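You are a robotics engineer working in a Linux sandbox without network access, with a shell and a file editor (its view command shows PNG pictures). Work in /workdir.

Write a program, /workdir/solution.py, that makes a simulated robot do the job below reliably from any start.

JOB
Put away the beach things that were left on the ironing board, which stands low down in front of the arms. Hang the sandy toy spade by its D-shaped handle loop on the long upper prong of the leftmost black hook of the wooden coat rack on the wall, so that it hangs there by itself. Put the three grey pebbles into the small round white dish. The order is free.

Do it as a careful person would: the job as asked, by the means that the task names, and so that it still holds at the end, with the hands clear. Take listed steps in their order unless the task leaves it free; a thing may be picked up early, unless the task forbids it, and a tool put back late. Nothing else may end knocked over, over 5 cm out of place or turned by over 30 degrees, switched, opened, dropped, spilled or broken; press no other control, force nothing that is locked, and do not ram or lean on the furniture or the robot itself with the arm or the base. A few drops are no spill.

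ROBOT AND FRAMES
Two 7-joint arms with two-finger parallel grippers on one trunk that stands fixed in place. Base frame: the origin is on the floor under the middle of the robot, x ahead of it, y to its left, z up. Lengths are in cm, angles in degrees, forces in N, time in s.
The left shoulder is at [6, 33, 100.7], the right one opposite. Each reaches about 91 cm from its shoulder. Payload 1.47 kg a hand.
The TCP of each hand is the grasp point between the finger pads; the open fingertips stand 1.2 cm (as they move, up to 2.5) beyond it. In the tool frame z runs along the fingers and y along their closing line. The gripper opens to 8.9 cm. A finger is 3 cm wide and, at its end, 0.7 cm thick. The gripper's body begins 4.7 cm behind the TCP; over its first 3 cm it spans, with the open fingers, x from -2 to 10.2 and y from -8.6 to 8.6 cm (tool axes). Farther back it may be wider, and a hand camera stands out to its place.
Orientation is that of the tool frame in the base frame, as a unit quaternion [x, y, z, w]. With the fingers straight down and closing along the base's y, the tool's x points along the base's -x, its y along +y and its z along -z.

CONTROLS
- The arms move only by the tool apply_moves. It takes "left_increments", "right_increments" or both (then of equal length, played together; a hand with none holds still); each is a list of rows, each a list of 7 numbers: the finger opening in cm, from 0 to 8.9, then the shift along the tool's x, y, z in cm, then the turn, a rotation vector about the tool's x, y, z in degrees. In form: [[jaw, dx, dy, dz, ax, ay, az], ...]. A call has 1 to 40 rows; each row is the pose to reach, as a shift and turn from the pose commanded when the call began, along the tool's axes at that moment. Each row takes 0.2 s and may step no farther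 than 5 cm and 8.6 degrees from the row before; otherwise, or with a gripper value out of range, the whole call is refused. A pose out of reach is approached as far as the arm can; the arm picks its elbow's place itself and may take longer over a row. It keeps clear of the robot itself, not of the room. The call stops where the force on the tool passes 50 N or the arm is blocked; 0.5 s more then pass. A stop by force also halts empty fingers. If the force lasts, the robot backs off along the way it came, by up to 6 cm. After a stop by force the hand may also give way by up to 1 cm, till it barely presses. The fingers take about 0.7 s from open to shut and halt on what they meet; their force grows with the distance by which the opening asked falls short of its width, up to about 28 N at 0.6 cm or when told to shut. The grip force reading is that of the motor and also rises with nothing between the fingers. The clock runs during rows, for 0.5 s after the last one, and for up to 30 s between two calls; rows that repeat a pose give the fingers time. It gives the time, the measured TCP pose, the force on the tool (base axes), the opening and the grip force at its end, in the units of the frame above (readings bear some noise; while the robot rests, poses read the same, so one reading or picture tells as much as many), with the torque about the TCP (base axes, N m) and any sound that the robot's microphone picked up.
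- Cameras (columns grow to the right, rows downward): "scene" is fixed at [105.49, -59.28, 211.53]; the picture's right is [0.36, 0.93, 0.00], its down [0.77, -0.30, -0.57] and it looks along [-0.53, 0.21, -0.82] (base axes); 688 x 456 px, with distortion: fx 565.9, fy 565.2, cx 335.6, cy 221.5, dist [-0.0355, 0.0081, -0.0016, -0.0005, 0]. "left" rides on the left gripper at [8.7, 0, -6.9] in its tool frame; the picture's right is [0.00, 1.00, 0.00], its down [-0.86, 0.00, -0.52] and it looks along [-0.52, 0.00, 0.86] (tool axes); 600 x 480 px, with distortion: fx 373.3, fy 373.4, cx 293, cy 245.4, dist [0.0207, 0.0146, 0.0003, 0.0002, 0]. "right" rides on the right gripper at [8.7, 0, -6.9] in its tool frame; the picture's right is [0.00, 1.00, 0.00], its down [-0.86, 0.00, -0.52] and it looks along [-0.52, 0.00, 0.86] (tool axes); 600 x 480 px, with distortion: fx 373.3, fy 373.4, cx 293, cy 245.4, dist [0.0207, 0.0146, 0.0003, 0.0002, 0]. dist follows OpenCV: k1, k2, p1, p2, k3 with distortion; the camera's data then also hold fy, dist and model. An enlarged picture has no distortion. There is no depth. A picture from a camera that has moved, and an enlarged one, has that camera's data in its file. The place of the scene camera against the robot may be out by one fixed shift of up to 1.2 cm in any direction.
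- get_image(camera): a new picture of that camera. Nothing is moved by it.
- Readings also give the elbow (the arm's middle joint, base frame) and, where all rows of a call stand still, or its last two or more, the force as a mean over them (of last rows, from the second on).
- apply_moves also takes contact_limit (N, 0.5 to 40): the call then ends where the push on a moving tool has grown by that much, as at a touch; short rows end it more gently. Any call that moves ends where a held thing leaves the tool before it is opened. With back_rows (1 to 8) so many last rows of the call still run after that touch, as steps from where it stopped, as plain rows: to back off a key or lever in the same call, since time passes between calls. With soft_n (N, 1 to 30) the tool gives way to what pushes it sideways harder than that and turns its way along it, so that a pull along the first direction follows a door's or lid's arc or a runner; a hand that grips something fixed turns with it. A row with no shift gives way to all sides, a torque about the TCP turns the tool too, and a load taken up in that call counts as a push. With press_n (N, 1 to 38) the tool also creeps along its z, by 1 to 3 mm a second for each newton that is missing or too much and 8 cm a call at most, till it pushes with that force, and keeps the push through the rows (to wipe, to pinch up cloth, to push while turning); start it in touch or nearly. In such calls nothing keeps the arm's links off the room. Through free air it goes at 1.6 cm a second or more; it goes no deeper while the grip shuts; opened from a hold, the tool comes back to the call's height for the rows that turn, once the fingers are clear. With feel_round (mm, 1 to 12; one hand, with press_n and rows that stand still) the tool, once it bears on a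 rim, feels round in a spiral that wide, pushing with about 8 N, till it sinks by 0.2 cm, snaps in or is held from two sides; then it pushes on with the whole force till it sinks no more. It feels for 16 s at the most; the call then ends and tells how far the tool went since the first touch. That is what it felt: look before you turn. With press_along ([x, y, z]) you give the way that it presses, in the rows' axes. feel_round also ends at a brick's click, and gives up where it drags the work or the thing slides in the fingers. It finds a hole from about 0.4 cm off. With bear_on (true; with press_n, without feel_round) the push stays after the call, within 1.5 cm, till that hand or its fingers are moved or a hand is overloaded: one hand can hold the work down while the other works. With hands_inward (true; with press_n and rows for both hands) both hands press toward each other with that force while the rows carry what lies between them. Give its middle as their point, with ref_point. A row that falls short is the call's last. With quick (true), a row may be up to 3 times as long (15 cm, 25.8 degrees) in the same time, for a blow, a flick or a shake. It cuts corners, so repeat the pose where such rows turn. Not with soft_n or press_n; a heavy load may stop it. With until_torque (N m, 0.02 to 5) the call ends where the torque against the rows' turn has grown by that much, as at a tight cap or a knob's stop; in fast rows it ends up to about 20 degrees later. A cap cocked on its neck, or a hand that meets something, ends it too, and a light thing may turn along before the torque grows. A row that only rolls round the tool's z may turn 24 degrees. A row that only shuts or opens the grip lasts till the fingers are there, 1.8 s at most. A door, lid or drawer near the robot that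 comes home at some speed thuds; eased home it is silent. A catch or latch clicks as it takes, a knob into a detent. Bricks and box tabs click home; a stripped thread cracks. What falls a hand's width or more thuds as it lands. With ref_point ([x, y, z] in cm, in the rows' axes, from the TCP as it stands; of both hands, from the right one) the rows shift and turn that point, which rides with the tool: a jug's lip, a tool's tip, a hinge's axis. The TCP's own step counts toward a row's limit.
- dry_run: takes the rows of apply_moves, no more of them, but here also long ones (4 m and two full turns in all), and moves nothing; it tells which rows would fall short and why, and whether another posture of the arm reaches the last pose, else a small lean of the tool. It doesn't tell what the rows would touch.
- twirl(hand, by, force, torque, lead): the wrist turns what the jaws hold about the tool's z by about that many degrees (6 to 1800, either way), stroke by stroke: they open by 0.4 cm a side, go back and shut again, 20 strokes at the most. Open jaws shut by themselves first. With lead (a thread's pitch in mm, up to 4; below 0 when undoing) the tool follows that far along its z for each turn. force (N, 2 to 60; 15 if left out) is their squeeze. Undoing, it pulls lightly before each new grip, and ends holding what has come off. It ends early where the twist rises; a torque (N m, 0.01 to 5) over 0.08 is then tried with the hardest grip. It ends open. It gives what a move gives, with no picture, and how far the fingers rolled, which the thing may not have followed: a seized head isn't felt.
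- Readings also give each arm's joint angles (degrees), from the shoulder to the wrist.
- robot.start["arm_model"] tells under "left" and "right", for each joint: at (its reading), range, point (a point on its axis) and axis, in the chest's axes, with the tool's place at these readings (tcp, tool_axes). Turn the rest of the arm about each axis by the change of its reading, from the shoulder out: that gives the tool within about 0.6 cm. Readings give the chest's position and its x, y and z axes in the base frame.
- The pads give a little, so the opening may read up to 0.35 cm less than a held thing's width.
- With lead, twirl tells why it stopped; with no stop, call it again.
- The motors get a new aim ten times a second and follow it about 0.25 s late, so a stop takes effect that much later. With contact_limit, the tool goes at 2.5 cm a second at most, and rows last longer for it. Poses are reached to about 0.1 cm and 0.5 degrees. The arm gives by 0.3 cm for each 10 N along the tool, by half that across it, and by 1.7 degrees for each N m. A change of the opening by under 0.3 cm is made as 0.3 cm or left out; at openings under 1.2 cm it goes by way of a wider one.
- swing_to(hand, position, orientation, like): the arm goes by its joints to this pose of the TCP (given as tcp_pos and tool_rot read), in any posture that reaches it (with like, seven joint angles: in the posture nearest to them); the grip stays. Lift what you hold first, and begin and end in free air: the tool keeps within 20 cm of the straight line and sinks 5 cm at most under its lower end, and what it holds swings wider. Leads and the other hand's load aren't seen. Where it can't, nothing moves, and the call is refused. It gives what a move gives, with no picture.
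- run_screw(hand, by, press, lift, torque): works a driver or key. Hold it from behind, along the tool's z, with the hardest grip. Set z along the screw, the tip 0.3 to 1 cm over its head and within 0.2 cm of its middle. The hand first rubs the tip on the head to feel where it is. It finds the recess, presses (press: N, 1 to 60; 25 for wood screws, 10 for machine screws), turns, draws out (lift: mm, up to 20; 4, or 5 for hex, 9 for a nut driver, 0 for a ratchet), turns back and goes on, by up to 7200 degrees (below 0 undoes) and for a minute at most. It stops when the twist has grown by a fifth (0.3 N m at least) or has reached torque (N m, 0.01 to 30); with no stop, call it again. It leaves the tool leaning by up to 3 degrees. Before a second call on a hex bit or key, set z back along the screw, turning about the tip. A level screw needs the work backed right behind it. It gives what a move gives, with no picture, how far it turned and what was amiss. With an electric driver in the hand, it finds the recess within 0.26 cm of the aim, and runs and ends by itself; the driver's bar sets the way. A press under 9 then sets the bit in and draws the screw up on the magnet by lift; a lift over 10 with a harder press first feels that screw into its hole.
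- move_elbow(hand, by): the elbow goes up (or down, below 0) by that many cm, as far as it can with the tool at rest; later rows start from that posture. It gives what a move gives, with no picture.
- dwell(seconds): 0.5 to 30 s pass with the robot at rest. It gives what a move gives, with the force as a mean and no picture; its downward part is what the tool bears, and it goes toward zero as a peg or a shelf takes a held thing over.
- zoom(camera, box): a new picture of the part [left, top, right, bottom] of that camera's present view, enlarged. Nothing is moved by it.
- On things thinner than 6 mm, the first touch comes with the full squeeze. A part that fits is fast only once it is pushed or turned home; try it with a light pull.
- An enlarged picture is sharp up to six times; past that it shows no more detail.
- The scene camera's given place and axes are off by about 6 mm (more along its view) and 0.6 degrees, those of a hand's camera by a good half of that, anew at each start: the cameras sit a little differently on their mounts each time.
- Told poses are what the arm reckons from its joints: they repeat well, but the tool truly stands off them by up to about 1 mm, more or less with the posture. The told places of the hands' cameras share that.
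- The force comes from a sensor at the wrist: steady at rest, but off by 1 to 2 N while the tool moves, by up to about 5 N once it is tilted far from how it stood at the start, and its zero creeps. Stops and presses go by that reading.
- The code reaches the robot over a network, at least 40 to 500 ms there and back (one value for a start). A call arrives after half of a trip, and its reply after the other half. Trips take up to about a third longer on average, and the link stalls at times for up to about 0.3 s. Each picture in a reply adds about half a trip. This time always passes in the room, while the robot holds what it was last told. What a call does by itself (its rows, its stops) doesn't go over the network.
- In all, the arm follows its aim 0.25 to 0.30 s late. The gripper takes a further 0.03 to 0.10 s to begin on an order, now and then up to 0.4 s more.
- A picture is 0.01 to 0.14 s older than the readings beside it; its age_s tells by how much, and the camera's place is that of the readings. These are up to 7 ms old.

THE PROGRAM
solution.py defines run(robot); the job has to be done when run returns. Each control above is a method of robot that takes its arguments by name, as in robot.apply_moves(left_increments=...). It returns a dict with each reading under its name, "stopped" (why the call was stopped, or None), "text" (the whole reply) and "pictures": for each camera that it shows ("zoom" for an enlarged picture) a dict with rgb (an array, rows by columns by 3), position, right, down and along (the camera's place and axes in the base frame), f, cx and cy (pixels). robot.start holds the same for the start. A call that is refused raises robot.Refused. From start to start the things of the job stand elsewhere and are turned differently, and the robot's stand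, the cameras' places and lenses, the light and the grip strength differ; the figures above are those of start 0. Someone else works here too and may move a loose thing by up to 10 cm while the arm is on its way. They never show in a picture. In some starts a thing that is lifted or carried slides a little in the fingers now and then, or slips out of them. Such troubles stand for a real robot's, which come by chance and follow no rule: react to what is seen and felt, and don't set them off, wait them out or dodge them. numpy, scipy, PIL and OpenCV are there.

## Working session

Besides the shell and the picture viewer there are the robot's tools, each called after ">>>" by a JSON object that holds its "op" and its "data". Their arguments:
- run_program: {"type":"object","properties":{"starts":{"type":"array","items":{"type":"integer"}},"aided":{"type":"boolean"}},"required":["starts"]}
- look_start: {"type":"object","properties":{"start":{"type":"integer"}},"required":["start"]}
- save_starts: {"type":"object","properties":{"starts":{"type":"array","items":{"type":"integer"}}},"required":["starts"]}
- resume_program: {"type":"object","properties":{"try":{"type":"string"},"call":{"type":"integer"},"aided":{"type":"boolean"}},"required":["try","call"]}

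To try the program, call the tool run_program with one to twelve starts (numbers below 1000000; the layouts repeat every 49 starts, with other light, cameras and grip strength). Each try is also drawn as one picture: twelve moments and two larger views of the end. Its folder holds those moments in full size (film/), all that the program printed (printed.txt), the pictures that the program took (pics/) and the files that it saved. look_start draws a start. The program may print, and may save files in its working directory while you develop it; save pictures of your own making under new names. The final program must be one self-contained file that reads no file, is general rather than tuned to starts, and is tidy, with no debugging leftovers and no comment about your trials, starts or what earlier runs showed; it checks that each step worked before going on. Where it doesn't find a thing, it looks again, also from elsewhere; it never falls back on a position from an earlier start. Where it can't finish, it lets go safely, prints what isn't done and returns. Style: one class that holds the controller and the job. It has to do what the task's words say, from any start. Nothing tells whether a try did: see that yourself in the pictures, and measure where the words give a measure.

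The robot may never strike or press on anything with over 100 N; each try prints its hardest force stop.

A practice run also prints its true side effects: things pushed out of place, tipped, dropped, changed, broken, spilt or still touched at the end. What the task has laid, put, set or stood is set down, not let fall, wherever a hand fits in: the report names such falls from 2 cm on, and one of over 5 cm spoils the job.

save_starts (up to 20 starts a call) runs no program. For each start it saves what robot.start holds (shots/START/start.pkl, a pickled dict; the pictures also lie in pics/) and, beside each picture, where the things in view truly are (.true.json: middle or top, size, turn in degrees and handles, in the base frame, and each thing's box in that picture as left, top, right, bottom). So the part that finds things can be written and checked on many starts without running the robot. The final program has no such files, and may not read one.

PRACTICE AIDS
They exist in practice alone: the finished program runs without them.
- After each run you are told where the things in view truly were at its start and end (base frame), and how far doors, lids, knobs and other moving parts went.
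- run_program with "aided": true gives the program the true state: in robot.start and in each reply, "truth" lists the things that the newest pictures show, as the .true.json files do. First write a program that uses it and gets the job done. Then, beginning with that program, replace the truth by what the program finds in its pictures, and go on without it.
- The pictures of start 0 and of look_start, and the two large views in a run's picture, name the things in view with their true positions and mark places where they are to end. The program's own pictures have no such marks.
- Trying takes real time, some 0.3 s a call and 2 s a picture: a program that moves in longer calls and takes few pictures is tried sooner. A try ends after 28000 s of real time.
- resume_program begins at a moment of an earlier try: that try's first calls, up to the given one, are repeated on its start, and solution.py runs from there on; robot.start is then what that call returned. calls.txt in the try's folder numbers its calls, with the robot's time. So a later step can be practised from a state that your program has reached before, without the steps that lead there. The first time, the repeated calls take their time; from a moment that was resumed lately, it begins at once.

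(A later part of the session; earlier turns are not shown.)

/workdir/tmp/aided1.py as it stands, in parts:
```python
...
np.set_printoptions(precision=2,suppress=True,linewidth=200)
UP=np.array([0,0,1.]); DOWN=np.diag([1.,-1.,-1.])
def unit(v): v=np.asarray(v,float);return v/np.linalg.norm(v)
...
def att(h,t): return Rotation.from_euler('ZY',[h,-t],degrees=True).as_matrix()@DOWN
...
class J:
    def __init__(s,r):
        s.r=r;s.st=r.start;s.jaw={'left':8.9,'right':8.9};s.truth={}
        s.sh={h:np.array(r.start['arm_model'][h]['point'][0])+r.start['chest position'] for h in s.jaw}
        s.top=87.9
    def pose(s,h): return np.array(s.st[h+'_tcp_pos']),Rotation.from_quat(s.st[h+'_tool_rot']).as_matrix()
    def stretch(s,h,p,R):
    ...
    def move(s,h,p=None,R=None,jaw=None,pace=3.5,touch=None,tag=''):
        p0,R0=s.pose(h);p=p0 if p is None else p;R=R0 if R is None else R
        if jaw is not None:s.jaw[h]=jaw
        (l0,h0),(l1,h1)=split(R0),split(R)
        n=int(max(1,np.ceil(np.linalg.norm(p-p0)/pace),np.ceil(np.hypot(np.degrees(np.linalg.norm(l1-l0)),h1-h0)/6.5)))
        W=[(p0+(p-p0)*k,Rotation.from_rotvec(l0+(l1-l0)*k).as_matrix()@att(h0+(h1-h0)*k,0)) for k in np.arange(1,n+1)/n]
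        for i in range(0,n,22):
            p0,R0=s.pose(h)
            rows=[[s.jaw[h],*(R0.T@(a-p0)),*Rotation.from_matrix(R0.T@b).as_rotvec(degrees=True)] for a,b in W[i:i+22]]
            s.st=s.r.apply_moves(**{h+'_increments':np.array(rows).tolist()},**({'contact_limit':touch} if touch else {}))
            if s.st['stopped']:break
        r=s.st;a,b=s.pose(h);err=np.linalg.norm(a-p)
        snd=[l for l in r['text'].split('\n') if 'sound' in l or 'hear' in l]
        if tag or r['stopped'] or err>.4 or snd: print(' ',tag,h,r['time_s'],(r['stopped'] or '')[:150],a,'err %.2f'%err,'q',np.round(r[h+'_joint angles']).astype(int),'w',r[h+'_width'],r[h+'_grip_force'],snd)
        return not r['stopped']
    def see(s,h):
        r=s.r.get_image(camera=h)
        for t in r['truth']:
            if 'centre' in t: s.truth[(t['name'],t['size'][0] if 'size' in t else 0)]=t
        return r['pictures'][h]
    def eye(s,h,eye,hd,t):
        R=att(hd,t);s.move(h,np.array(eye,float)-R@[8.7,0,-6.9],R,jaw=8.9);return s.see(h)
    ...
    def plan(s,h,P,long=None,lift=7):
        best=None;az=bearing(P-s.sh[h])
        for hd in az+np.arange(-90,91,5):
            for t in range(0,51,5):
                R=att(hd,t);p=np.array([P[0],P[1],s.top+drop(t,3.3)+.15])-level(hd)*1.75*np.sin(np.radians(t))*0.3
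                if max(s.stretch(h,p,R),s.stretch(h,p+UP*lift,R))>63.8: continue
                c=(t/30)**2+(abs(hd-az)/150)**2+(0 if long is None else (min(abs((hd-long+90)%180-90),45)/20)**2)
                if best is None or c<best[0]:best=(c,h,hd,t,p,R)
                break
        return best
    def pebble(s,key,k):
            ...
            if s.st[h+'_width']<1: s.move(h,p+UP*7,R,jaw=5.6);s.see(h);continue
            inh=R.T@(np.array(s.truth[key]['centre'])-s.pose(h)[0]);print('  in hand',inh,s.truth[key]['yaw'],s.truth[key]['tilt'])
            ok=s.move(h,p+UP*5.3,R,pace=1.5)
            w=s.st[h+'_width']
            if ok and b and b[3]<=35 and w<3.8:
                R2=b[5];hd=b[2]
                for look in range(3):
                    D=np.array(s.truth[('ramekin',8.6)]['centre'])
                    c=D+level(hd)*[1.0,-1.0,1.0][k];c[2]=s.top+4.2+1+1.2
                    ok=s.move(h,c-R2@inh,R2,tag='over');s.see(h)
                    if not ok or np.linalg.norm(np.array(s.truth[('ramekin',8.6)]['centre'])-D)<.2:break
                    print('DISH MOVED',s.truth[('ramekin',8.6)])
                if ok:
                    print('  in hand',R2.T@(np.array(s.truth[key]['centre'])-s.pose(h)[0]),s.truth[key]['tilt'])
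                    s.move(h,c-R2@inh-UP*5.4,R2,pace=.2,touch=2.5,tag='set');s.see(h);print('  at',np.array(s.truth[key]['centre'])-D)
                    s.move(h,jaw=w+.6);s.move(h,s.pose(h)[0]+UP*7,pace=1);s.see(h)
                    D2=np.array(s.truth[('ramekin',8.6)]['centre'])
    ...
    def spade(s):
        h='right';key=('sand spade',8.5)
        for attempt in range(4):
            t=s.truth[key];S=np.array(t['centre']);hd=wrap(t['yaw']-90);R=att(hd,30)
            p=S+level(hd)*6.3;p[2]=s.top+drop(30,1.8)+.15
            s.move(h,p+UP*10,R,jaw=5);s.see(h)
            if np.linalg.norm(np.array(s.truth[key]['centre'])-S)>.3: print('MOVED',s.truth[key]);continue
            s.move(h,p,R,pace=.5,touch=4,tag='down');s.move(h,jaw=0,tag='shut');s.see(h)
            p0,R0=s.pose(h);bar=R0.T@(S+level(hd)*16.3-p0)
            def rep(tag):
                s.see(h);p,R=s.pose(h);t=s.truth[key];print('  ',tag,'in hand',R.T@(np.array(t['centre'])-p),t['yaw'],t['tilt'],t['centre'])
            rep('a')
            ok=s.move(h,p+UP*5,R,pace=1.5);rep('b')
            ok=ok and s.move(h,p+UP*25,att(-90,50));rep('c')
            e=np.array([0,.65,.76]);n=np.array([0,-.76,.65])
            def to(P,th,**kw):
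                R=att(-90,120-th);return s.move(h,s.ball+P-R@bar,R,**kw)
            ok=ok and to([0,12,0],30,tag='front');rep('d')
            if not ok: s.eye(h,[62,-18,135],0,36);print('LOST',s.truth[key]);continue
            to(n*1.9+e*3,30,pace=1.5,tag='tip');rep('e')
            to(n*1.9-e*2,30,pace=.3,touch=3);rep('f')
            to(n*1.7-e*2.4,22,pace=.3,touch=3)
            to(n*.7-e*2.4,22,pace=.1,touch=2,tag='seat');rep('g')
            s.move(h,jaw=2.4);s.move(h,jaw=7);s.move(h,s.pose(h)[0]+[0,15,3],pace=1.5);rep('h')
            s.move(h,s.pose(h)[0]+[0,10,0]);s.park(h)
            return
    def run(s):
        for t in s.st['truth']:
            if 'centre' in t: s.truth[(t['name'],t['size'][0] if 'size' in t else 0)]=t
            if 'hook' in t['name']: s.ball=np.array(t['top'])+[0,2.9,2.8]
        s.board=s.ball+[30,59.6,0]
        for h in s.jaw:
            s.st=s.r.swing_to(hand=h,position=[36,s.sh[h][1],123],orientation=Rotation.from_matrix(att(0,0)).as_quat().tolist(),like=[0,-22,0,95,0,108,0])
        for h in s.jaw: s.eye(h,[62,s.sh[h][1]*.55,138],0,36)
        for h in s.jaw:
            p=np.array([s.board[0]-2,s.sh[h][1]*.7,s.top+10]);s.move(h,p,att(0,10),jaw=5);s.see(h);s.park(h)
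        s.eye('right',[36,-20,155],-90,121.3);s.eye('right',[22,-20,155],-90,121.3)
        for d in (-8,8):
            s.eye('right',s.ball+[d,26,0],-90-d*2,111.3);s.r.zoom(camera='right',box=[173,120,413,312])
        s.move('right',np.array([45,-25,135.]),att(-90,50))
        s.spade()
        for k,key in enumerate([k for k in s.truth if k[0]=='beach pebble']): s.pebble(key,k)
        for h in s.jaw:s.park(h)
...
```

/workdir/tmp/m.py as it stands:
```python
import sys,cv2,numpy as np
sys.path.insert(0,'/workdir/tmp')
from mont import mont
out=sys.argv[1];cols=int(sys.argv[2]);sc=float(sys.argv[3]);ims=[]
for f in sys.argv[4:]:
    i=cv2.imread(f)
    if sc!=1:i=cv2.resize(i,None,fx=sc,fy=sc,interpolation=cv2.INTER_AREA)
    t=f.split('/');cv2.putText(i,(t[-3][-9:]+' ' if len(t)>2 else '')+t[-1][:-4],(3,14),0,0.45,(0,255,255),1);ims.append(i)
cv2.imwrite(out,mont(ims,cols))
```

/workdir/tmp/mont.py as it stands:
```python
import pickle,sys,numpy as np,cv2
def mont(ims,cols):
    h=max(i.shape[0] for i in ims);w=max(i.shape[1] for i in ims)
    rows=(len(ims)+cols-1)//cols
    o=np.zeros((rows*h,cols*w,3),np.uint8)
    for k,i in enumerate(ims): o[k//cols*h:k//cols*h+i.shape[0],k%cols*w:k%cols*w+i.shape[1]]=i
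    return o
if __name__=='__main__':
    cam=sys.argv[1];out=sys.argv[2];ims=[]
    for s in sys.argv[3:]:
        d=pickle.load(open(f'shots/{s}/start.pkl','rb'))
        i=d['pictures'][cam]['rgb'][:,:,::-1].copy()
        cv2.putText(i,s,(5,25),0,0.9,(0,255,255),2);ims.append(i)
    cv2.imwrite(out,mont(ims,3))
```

>>> {"op": "run_program", "data": {"starts": [0,12], "aided": true}}

```text
start 0: the program ran to its end; ended at 164 s after 95 calls; force stops 0; side effects: none; picture: runs/010_start0/film.png
truly, at the start (base frame, cm): sand spade middle [55.0, -11.5, 88.7], turned 0.0 degrees; left coat rack hook top [35.0, -69.5, 161.8], turned 180.0 degrees; beach pebble middle [72.8, -21.9, 88.8], turned 36.0 degrees; ramekin middle [68.6, 8.9, 90.0], turned 93.0 degrees; beach pebble middle [48.0, 15.7, 88.8], turned -141.0 degrees; beach pebble middle [64.3, -22.5, 88.8], turned -152.0 degrees; right key safe code wheel middle [48.6, -68.3, 128.5], turned to 0.0 degrees (shut 0.0, open 324.0); key safe door middle [53.0, -68.4, 120.2], turned to -0.0 degrees (shut 0.0, open 95.0); middle key safe code wheel middle [53.0, -68.3, 128.5], turned to 0.0 degrees (shut 0.0, open 324.0); left key safe code wheel middle [57.4, -68.3, 128.5], turned to 0.0 degrees (shut 0.0, open 324.0)
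truly, at the end (base frame, cm): sand spade middle [34.9, -63.3, 148.1], turned 0.0 degrees; left coat rack hook top [35.0, -69.5, 161.8], turned 180.0 degrees; beach pebble middle [70.3, 9.2, 89.4], turned 41.0 degrees; ramekin middle [68.8, 8.9, 90.0], turned 93.0 degrees; beach pebble middle [67.1, 9.9, 89.6], turned -155.0 degrees; beach pebble middle [70.1, 9.3, 91.1], turned -130.0 degrees; right key safe code wheel middle [48.6, -68.3, 128.5], turned to 0.0 degrees (shut 0.0, open 324.0); key safe door middle [53.0, -68.4, 120.2], turned to -0.0 degrees (shut 0.0, open 95.0); middle key safe code wheel middle [53.0, -68.3, 128.5], turned to 0.0 degrees (shut 0.0, open 324.0); left key safe code wheel middle [57.4, -68.3, 128.5], turned to 0.0 degrees (shut 0.0, open 324.0)
truly, parts that move: right key safe code wheel turns from 0 (shut) to 324 (open) degrees: 0 at the start, 0 to 0 on the way, 0 at the end; key safe door turns from 0 (shut) to 95 (open) degrees: -0 at the start, -0 to -0 on the way, -0 at the end; middle key safe code wheel turns from 0 (shut) to 324 (open) degrees: 0 at the start, 0 to 0 on the way, 0 at the end; left key safe code wheel turns from 0 (shut) to 324 (open) degrees: 0 at the start, 0 to 0 on the way, 0 at the end
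 ('beach pebble', 4.5) [ 72.8 -21.9  88.8] 36.0 -> right 34 5 0.06 (34, 20)
  down right 91.0  [ 72.73 -22.03  90.46] err 0.17 q [  1  42  12  69  -6  66 -22] w 5.56 0.1 []
  shut right 92.2  [ 72.73 -21.97  90.52] err 0.08 q [  2  42  12  69  -7  65 -22] w 3.41 27.9 []
  in hand [-0.05 -0.02  1.72] 38.0 0
  over right 97.2  [69.06  8.98 96.04] err 0.20 q [ 27  48  12  56 -11  57   4] w 3.41 27.5 []
  in hand [-0.05 -0.02  1.73] 15
  set right 104.8 stopped in row 5 (right hand): the force on the tool changed by as much as was asked; the commanded pose now lies on the row's line, as far along as t [69.08  9.14 91.36] err 0.83 q [ 27  49  12  61 -11  51   5] w 3.41 27.6 []
  at [ 0.9  0.5 -0.3]
   IN 4.5 [ 1.   0.5 -0.6] 0 [88.5, 90.3] dish shift [0.3 0.1 0. ]
pebble ('beach pebble', 4.2) [48.  15.7 88.8] -141.0 -> left 38 0 0.16 (-21, 0)
  down left 120.6  [48.06 15.74 90.43] err 0.10 q [ -3   2  25 126  -1  52  60] w 5.6 0.0 []
  shut left 121.8  [48.06 15.75 90.46] err 0.03 q [ -3   2  25 126  -1  52  61] w 3.12 27.7 []
  in hand [-0.08  0.    1.66] -141.0 0
  over left 125.9  [68.    9.34 95.87] err 0.10 q [  7  45  26  57 -18  82   8] w 3.12 27.7 []
  in hand [-0.08  0.07  1.67] 0
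  set left 130.3 stopped in row 18 (left hand): the force on the tool changed by as much as was asked; the commanded pose now lies on the row's line, as far along as t [68.01  9.29 92.72] err 2.16 q [  6  45  26  62 -18  76   8] w 3.12 28.1 []
  at [-0.9  0.3  1.1]
   IN 4.5 [ 1.   0.5 -0.6] 0 [88.5, 90.3] dish shift [-0.1 -0.1  0. ]
   IN 4.2 [-1.4  0.7  0. ] 43 [87.6, 92.5] dish shift [-0.1 -0.1  0. ]
pebble ('beach pebble', 4.6) [ 64.3 -22.5  88.8] -152.0 -> right 25 0 0.03 (34, 20)
  down right 146.6  [ 64.21 -22.52  90.4 ] err 0.14 q [  9  27   1  92  -1  62 -14] w 5.64 0.1 []
  shut right 147.7  [ 64.21 -22.5   90.43] err 0.04 q [  9  27   1  92  -1  62 -14] w 3.28 27.9 []
  in hand [ 0.12 -0.05  1.63] -152.0 0
  over right 152.1  [69.19  8.99 95.91] err 0.16 q [30 48  7 56 -6 57  2] w 3.28 28.0 []
  in hand [ 0.1  -0.06  1.64] 20
  set right 155.5 stopped in row 13 (right hand): the force on the tool changed by as much as was asked; the commanded pose now lies on the row's line, as far along as  [69.18  9.03 93.81] err 3.42 q [30 48  7 58 -6 54  2] w 3.28 27.7 []
  at [0.9 0.5 2.3]
   IN 4.5 [ 1.5  0.3 -0.6] 0 [88.5, 90.3] dish shift [0. 0. 0.]
   IN 4.2 [-1.7  1.  -0.4] 18 [88.1, 91.2] dish shift [0. 0. 0.]
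   IN 4.6 [1.3 0.4 1.1] 7 [89.9, 92.3] dish shift [0. 0. 0.]

start 12: the program ran to its end; ended at 227 s after 109 calls; force stops 0; side effects: none; picture: runs/010_start12/film.png
truly, at the start (base frame, cm): sand spade middle [60.0, -1.5, 88.7], turned 0.0 degrees; left coat rack hook top [40.0, -59.5, 161.8], turned 180.0 degrees; beach pebble middle [74.5, -12.8, 88.8], turned -94.0 degrees; ramekin middle [83.2, 12.2, 90.0], turned -128.0 degrees; beach pebble middle [57.3, 29.1, 88.8], turned -164.0 degrees; beach pebble middle [83.3, -12.4, 88.8], turned -177.0 degrees; right key safe code wheel middle [53.6, -58.3, 128.5], turned to 0.0 degrees (shut 0.0, open 324.0); key safe door middle [58.0, -58.4, 120.2], turned to -0.0 degrees (shut 0.0, open 95.0); middle key safe code wheel middle [58.0, -58.3, 128.5], turned to 0.0 degrees (shut 0.0, open 324.0); spare key middle [56.4, -61.8, 116.1], turned -90.0 degrees; shoe dryer wall switch middle [31.4, -63.6, 99.7], turned to 7.0 degrees (shut -7.0, open 7.0); left key safe code wheel middle [62.4, -58.3, 128.5], turned to 0.0 degrees (shut 0.0, open 324.0)
truly, at the end (base frame, cm): sand spade middle [40.0, -53.5, 148.1], turned 0.0 degrees; left coat rack hook top [40.0, -59.5, 161.8], turned 180.0 degrees; beach pebble middle [83.4, 12.1, 89.4], turned -26.0 degrees; ramekin middle [82.8, 12.3, 90.0], turned -127.0 degrees; beach pebble middle [81.3, 12.1, 90.8], turned 174.0 degrees; beach pebble middle [84.5, 13.9, 90.3], turned 119.0 degrees; right key safe code wheel middle [53.6, -58.3, 128.5], turned to 0.0 degrees (shut 0.0, open 324.0); key safe door middle [58.0, -58.4, 120.2], turned to -0.0 degrees (shut 0.0, open 95.0); middle key safe code wheel middle [58.0,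 -58.3, 128.5], turned to 0.0 degrees (shut 0.0, open 324.0); spare key middle [56.4, -61.8, 116.1], turned -90.0 degrees; left key safe code wheel middle [62.4, -58.3, 128.5], turned to 0.0 degrees (shut 0.0, open 324.0); shoe dryer wall switch middle [31.4, -63.6, 99.7], turned to 7.0 degrees (shut -7.0, open 7.0)
truly, parts that move: right key safe code wheel turns from 0 (shut) to 324 (open) degrees: 0 at the start, 0 to 0 on the way, 0 at the end; key safe door turns from 0 (shut) to 95 (open) degrees: -0 at the start, -0 to -0 on the way, -0 at the end; middle key safe code wheel turns from 0 (shut) to 324 (open) degrees: 0 at the start, 0 to 0 on the way, 0 at the end; shoe dryer wall switch turns from -7 (shut) to 7 (open) degrees: 7 at the start, 7 to 7 on the way, 7 at the end; left key safe code wheel turns from 0 (shut) to 324 (open) degrees: 0 at the start, 0 to 0 on the way, 0 at the end

  at [ 0.9 -0.3  2. ]
   IN 4.5 [ 0.6 -0.2 -0.6] 0 [88.5, 90.3] dish shift [0.1 0.  0. ]
pebble ('beach pebble', 4.2) [57.3 29.1 88.8] -164.0 -> left 16 0 0.02 (-15, 30)
  down left 146.2  [57.31 29.08 90.46] err 0.04 q [ 22  13 -19 112   5  56  16] w 5.59 0.1 []
  shut left 147.6  [57.33 29.08 90.51] err 0.05 q [ 22  13 -19 112   5  56  16] w 3.15 26.2 []
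  in hand [-0.02 -0.03  1.71] -164.0 0
  over left 152.2  [81.61 12.67 95.85] err 0.11 q [ 22  46 -11  64  10  41  -5] w 3.15 26.2 []
  in hand [-0.08 -0.04  1.75] 30
  set left 157.1 stopped in row 18 (left hand): the force on the tool changed by as much as was asked; the commanded pose now lies on the row's line, as far along as t [81.51 12.65 92.82] err 2.43 q [ 21  47 -10  67  11  37  -5] w 3.15 25.6 []
  at [-1.   0.2  1.3]
   IN 4.5 [ 0.6 -0.2 -0.6] 0 [88.5, 90.3] dish shift [-0.5  0.1  0. ]
   IN 4.2 [-1.4 -0.1  0.9] 8 [89.6, 92.1] dish shift [-0.5  0.1  0. ]
pebble ('beach pebble', 4.6) [ 83.3 -12.4  88.8] -177.0 -> right 5 30 1.01 None
  down right 176.6  [ 83.15 -12.4   90.88] err 0.13 q [-13  72  73  55 -84  62  38] w 5.57 0.1 []
  shut right 178.1  [ 83.16 -12.43  90.88] err 0.03 q [-13  72  73  55 -84  62  38] w 3.29 26.0 []
  in hand [-0.92 -0.02  1.87] -177.0 0
  relay right 182.2  [ 63.88 -12.04  96.18] err 0.03 q [-50  58  92 110 -80  58  46] w 3.29 25.6 []
  set right 187.1 stopped in row 20 (right hand): the force on the tool changed by as much as was asked; the commanded pose now lies on the row's line, as far along as  [ 63.92 -11.96  90.89] err 0.52 q [-49  60  86 112 -86  54  49] w 3.29 26.1 []
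pebble ('beach pebble', 4.6) [ 64.1 -11.9  88.8] -162.0 -> left 12 20 0.64 (-15, 30)
  down left 204.2  [ 63.93 -11.93  90.79] err 0.01 q [ 40  50   4  57 -22  63  63] w 5.57 0.0 []
  shut left 206.4  [ 63.94 -11.93  90.84] err 0.05 q [ 40  50   4  58 -22  62  63] w 3.29 25.6 []
  in hand [-0.54  0.    1.97] -162.0 0
  over left 211.9  [83.33 12.   96.17] err 0.22 q [  8  52  14  53 -14  46   5] w 3.29 25.4 []
  in hand [-0.41  0.04  1.92] 10
  set left 215.3 stopped in row 11 (left hand): the force on the tool changed by as much as was asked; the commanded pose now lies on the row's line, as far along as t [83.36 12.02 94.69] err 3.81 q [  8  52  13  55 -14  44   6] w 3.29 25.7 []
  at [ 1.1 -0.4  2.7]
   IN 4.5 [ 0.6 -0.2 -0.6] 0 [88.5, 90.3] dish shift [0. 0. 0.]
   IN 4.2 [-1.5 -0.2  0.8] 8 [89.6, 92.1] dish shift [0. 0. 0.]
   IN 4.6 [1.7 1.6 0.3] 44 [87.9, 92.8] dish shift [0. 0. 0.]
```

```bash
cd /workdir; head -18 runs/010_start12/printed.txt | cut -c1-200; sed -n 19,34p runs/010_start12/printed.txt | cut -c1-260; python3 tmp/m.py tmp/a.png 5 0.64 $(ls runs/010_start0/pics/*.png | tail -15) $(ls runs/010_start12/pics/*.png | tail -5)
```

```text
   right 48.2  [ 44.94 -32.32 146.44] err 13.58 q [  25   38   44   23 -148  140   46] w 8.88 0.0 []
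   right 49.7  [ 47.01 -28.78 139.63] err 45.95 q [  23   44   69   26 -164  150   51] w 4.99 0.1 []
  down right 76.3  [60.1  -7.9  90.78] err 0.16 q [   2   87  111   63 -115  137  145] w 4.99 0.1 []
  shut right 77.7  [60.07 -7.85 90.9 ] err 0.13 q [   2   87  111   63 -115  137  145] w 1.61 26.3 []
   a in hand [-6.6   0.09 -1.26] 0.0 0 [60.0, -1.5, 88.7]
   b in hand [-6.7   0.08 -1.32] 1.0 0 [59.9, -1.4, 93.6]
   right 82.3  [ 60.01  -7.8  102.9 ] err 12.96 q [  28   70  100   22 -126  138  120] w 1.61 25.9 []
   c in hand [-6.59 -0.01 -1.24] 0.0 7 [60.0, -1.8, 99.9]
  front right 87.3  [ 39.95 -37.69 157.06] err 0.10 q [ -20   11   72   57 -128  129   52] w 1.61 26.1 []
   d in hand [-6.66  0.13 -1.28] 0.0 60 [39.8, -36.4, 150.4]
  tip right 90.3  [ 39.91 -49.24 160.61] err 0.13 q [ -45    2   65   54 -103  105   53] w 1.61 25.5 []
   e in hand [-6.61  0.04 -1.24] 0.0 60 [39.9, -48.0, 154.0]
   f in hand [-6.61  0.04 -1.26] 0.0 60 [40.0, -51.2, 150.2]
  seat right 99.5 stopped in row 5 (right hand): the force on the tool changed by as much as was asked; the commanded pose now lies on the row's line, as far along as t [ 40.07 -53.53 155.27] err 0.74
   g in hand [-6.66  0.06 -1.27] 0.0 68 [40.0, -53.2, 148.5]
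   h in hand [-12.1    0.    13.33] 0.0 68 [40.0, -53.5, 148.1]
pebble ('beach pebble', 4.5) [ 74.5 -12.8  88.8] -94.0 -> left -74 50 3.87 (-15, 30)
  down left 123.0  [ 74.43 -12.34  90.65] err 0.09 q [ 16  61  24  54  29  37 -71] w 5.59 0.1 []
  shut left 124.4  [ 74.46 -12.39  90.7 ] err 0.08 q [ 16  61  24  54  29  36 -72] w 3.24 25.9 []
  in hand [-1.16 -0.12  1.57] -91.0 0
  over left 130.5  [84.35 11.68 96.06] err 0.20 q [ 20  56 -12  46  12  48  -4] w 3.24 25.5 []
  in hand [-1.15 -0.17  1.6 ] 20
  set left 134.7 stopped in row 14 (left hand): the force on the tool changed by as much as was asked; the commanded pose now lies on the row's line, as far along as t [84.32 11.73 93.91] err 3.07 q [ 20  56 -11  48  12  46  -5] w 3.24 25.9 []
  at [ 0.9 -0.3  2. ]
   IN 4.5 [ 0.6 -0.2 -0.6] 0 [88.5, 90.3] dish shift [0.1 0.  0. ]
pebble ('beach pebble', 4.2) [57.3 29.1 88.8] -164.0 -> left 16 0 0.02 (-15, 30)
  down left 146.2  [57.31 29.08 90.46] err 0.04 q [ 22  13 -19 112   5  56  16] w 5.59 0.1 []
  shut left 147.6  [57.33 29.08 90.51] err 0.05 q [ 22  13 -19 112   5  56  16] w 3.15 26.2 []
  in hand [-0.02 -0.03  1.71] -164.0 0
  over left 152.2  [81.61 12.67 95.85] err 0.11 q [ 22  46 -11  64  10  41  -5] w 3.15 26.2 []
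  in hand [-0.08 -0.04  1.75] 30
  set left 157.1 stopped in row 18 (left hand): the force on the tool changed by as much as was asked; the commanded pose now lies on the row's line, as far along as t [81.51 12.65 92.82] err 2.43 q [ 21  47 -10  67  11  37  -5] w 3.15 25.6 []
  at [-1.   0.2  1.3]
   IN 4.5 [ 0.6 -0.2 -0.6] 0 [88.5, 90.3] dish shift [-0.5  0.1  0. ]
```

View /workdir/tmp/a.png

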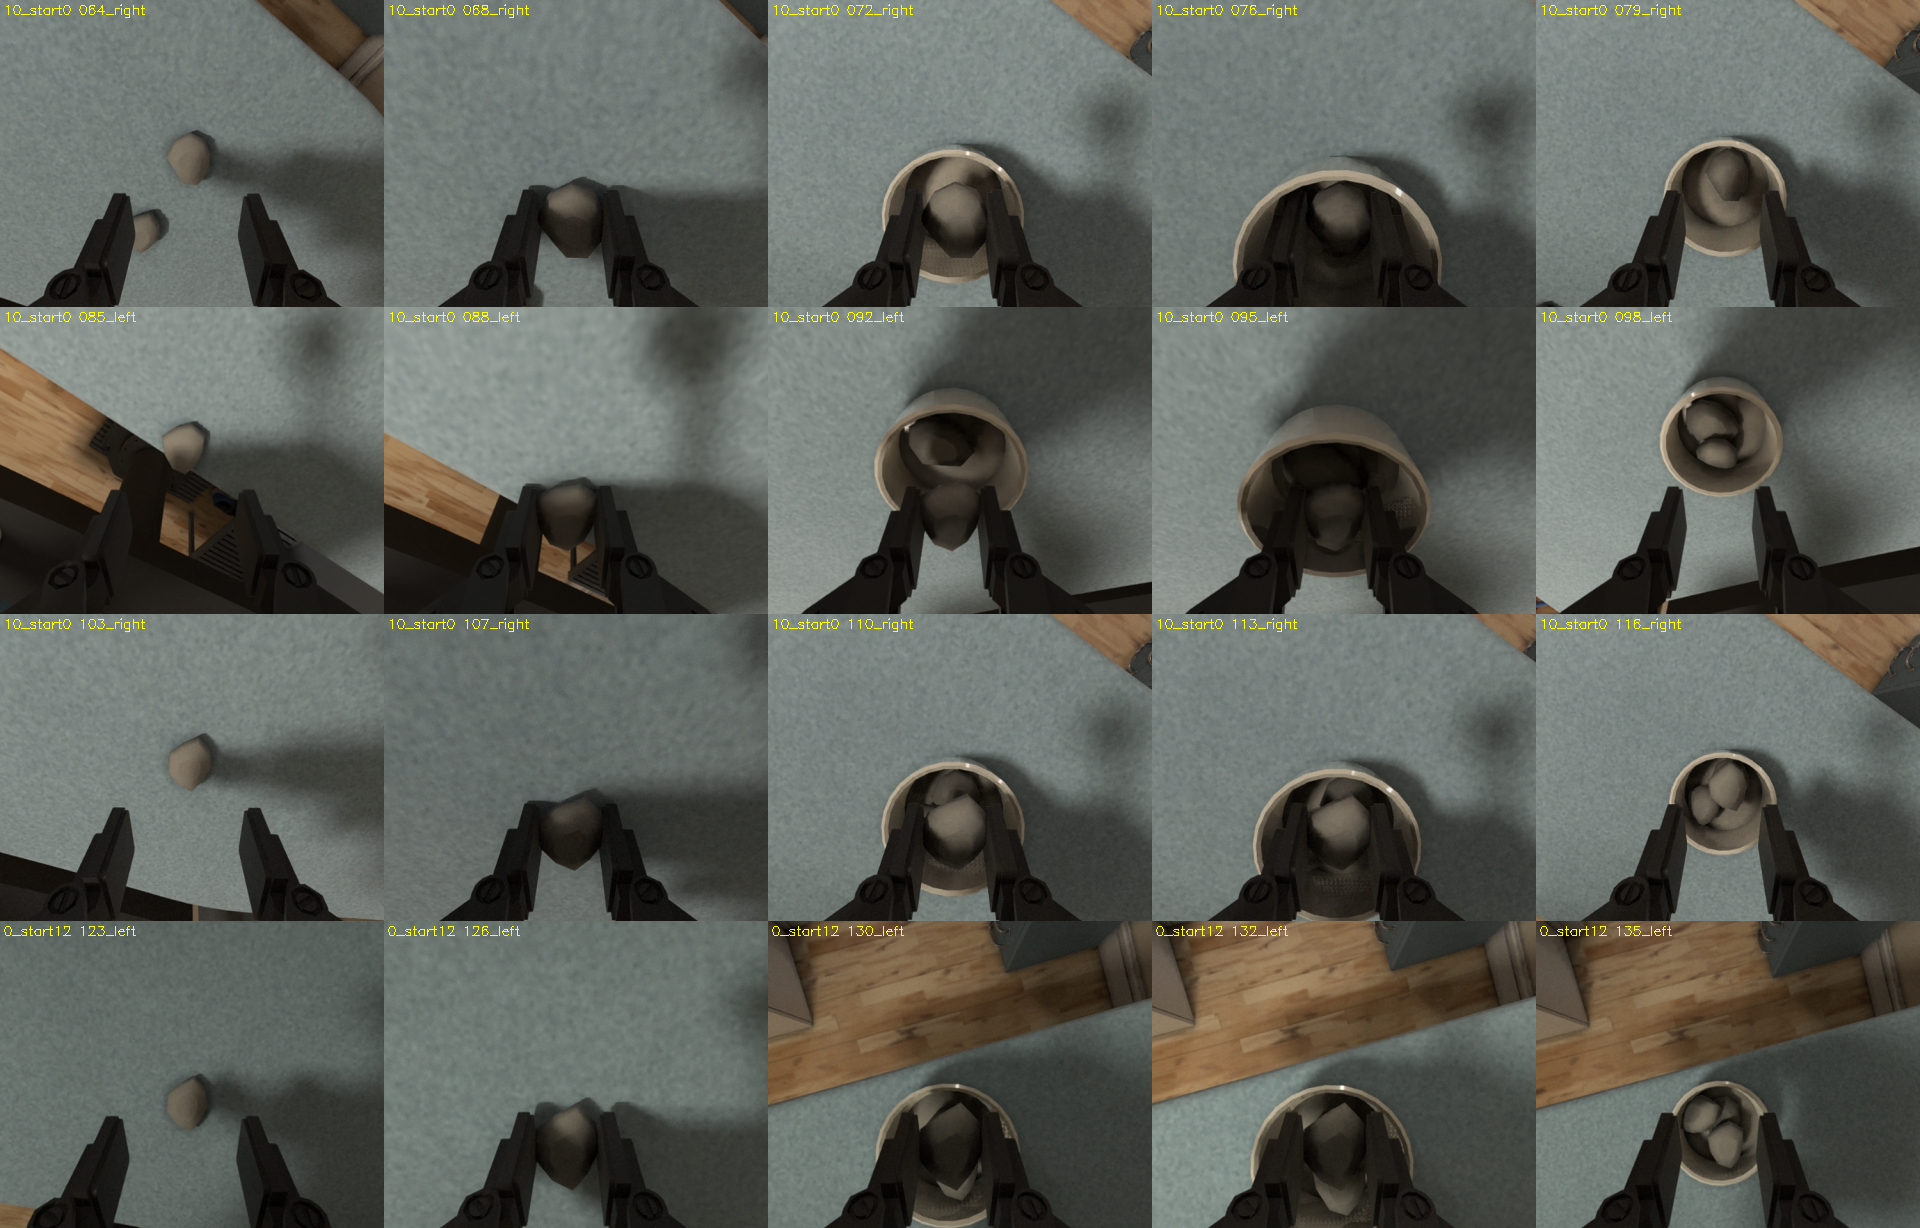

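```bash
cd /workdir; python3 - <<'E'
s=open('tmp/aided1.py').read()
s=s.replace("UP=np.array([0,0,1.]);","import builtins,pickle\nLOG=open('log.txt','w')\ndef print(*a): builtins.print(*a,file=LOG,flush=True)\nUP=np.array([0,0,1.]);")
s=s.replace("        s.move('right',np.array([45,-25,135.]),att(-90,50))\n","")
s=s.replace("            ok=ok and s.move(h,p+UP*25,att(-90,50));rep('c')\n","")
s=s.replace("for t in range(0,51,5):","for t in range(0,46,5):").replace("c=(t/30)**2+","c=(t/22)**2+")
s=s.replace("        return r['pictures'][h]\n","        s.meta.append(dict(hand=h,pose=s.pose(h),w=s.st[h+'_width'],truth=r['truth'],pos=r['pictures'][h]['position'],t=s.st['time_s']));pickle.dump(s.meta,open('meta.pkl','wb'))\n        return r['pictures'][h]\n")
s=s.replace("s.top=87.9\n","s.top=87.9;s.meta=[]\n")
s=s.replace("(r['stopped'] or '')[:150]","(r['stopped'] or '').replace('the force on the tool changed by as much as was asked; the commanded pose now lies on the row\\'s line, as far along as the tool got','TOUCH')")
s=s.replace("[1.0,-1.0,1.0][k]","[1.2,-1.2,0.8][k]")
open('tmp/aided1.py','w').write(s);open('solution.py','w').write(s)
E
```

```text
(no output)
```

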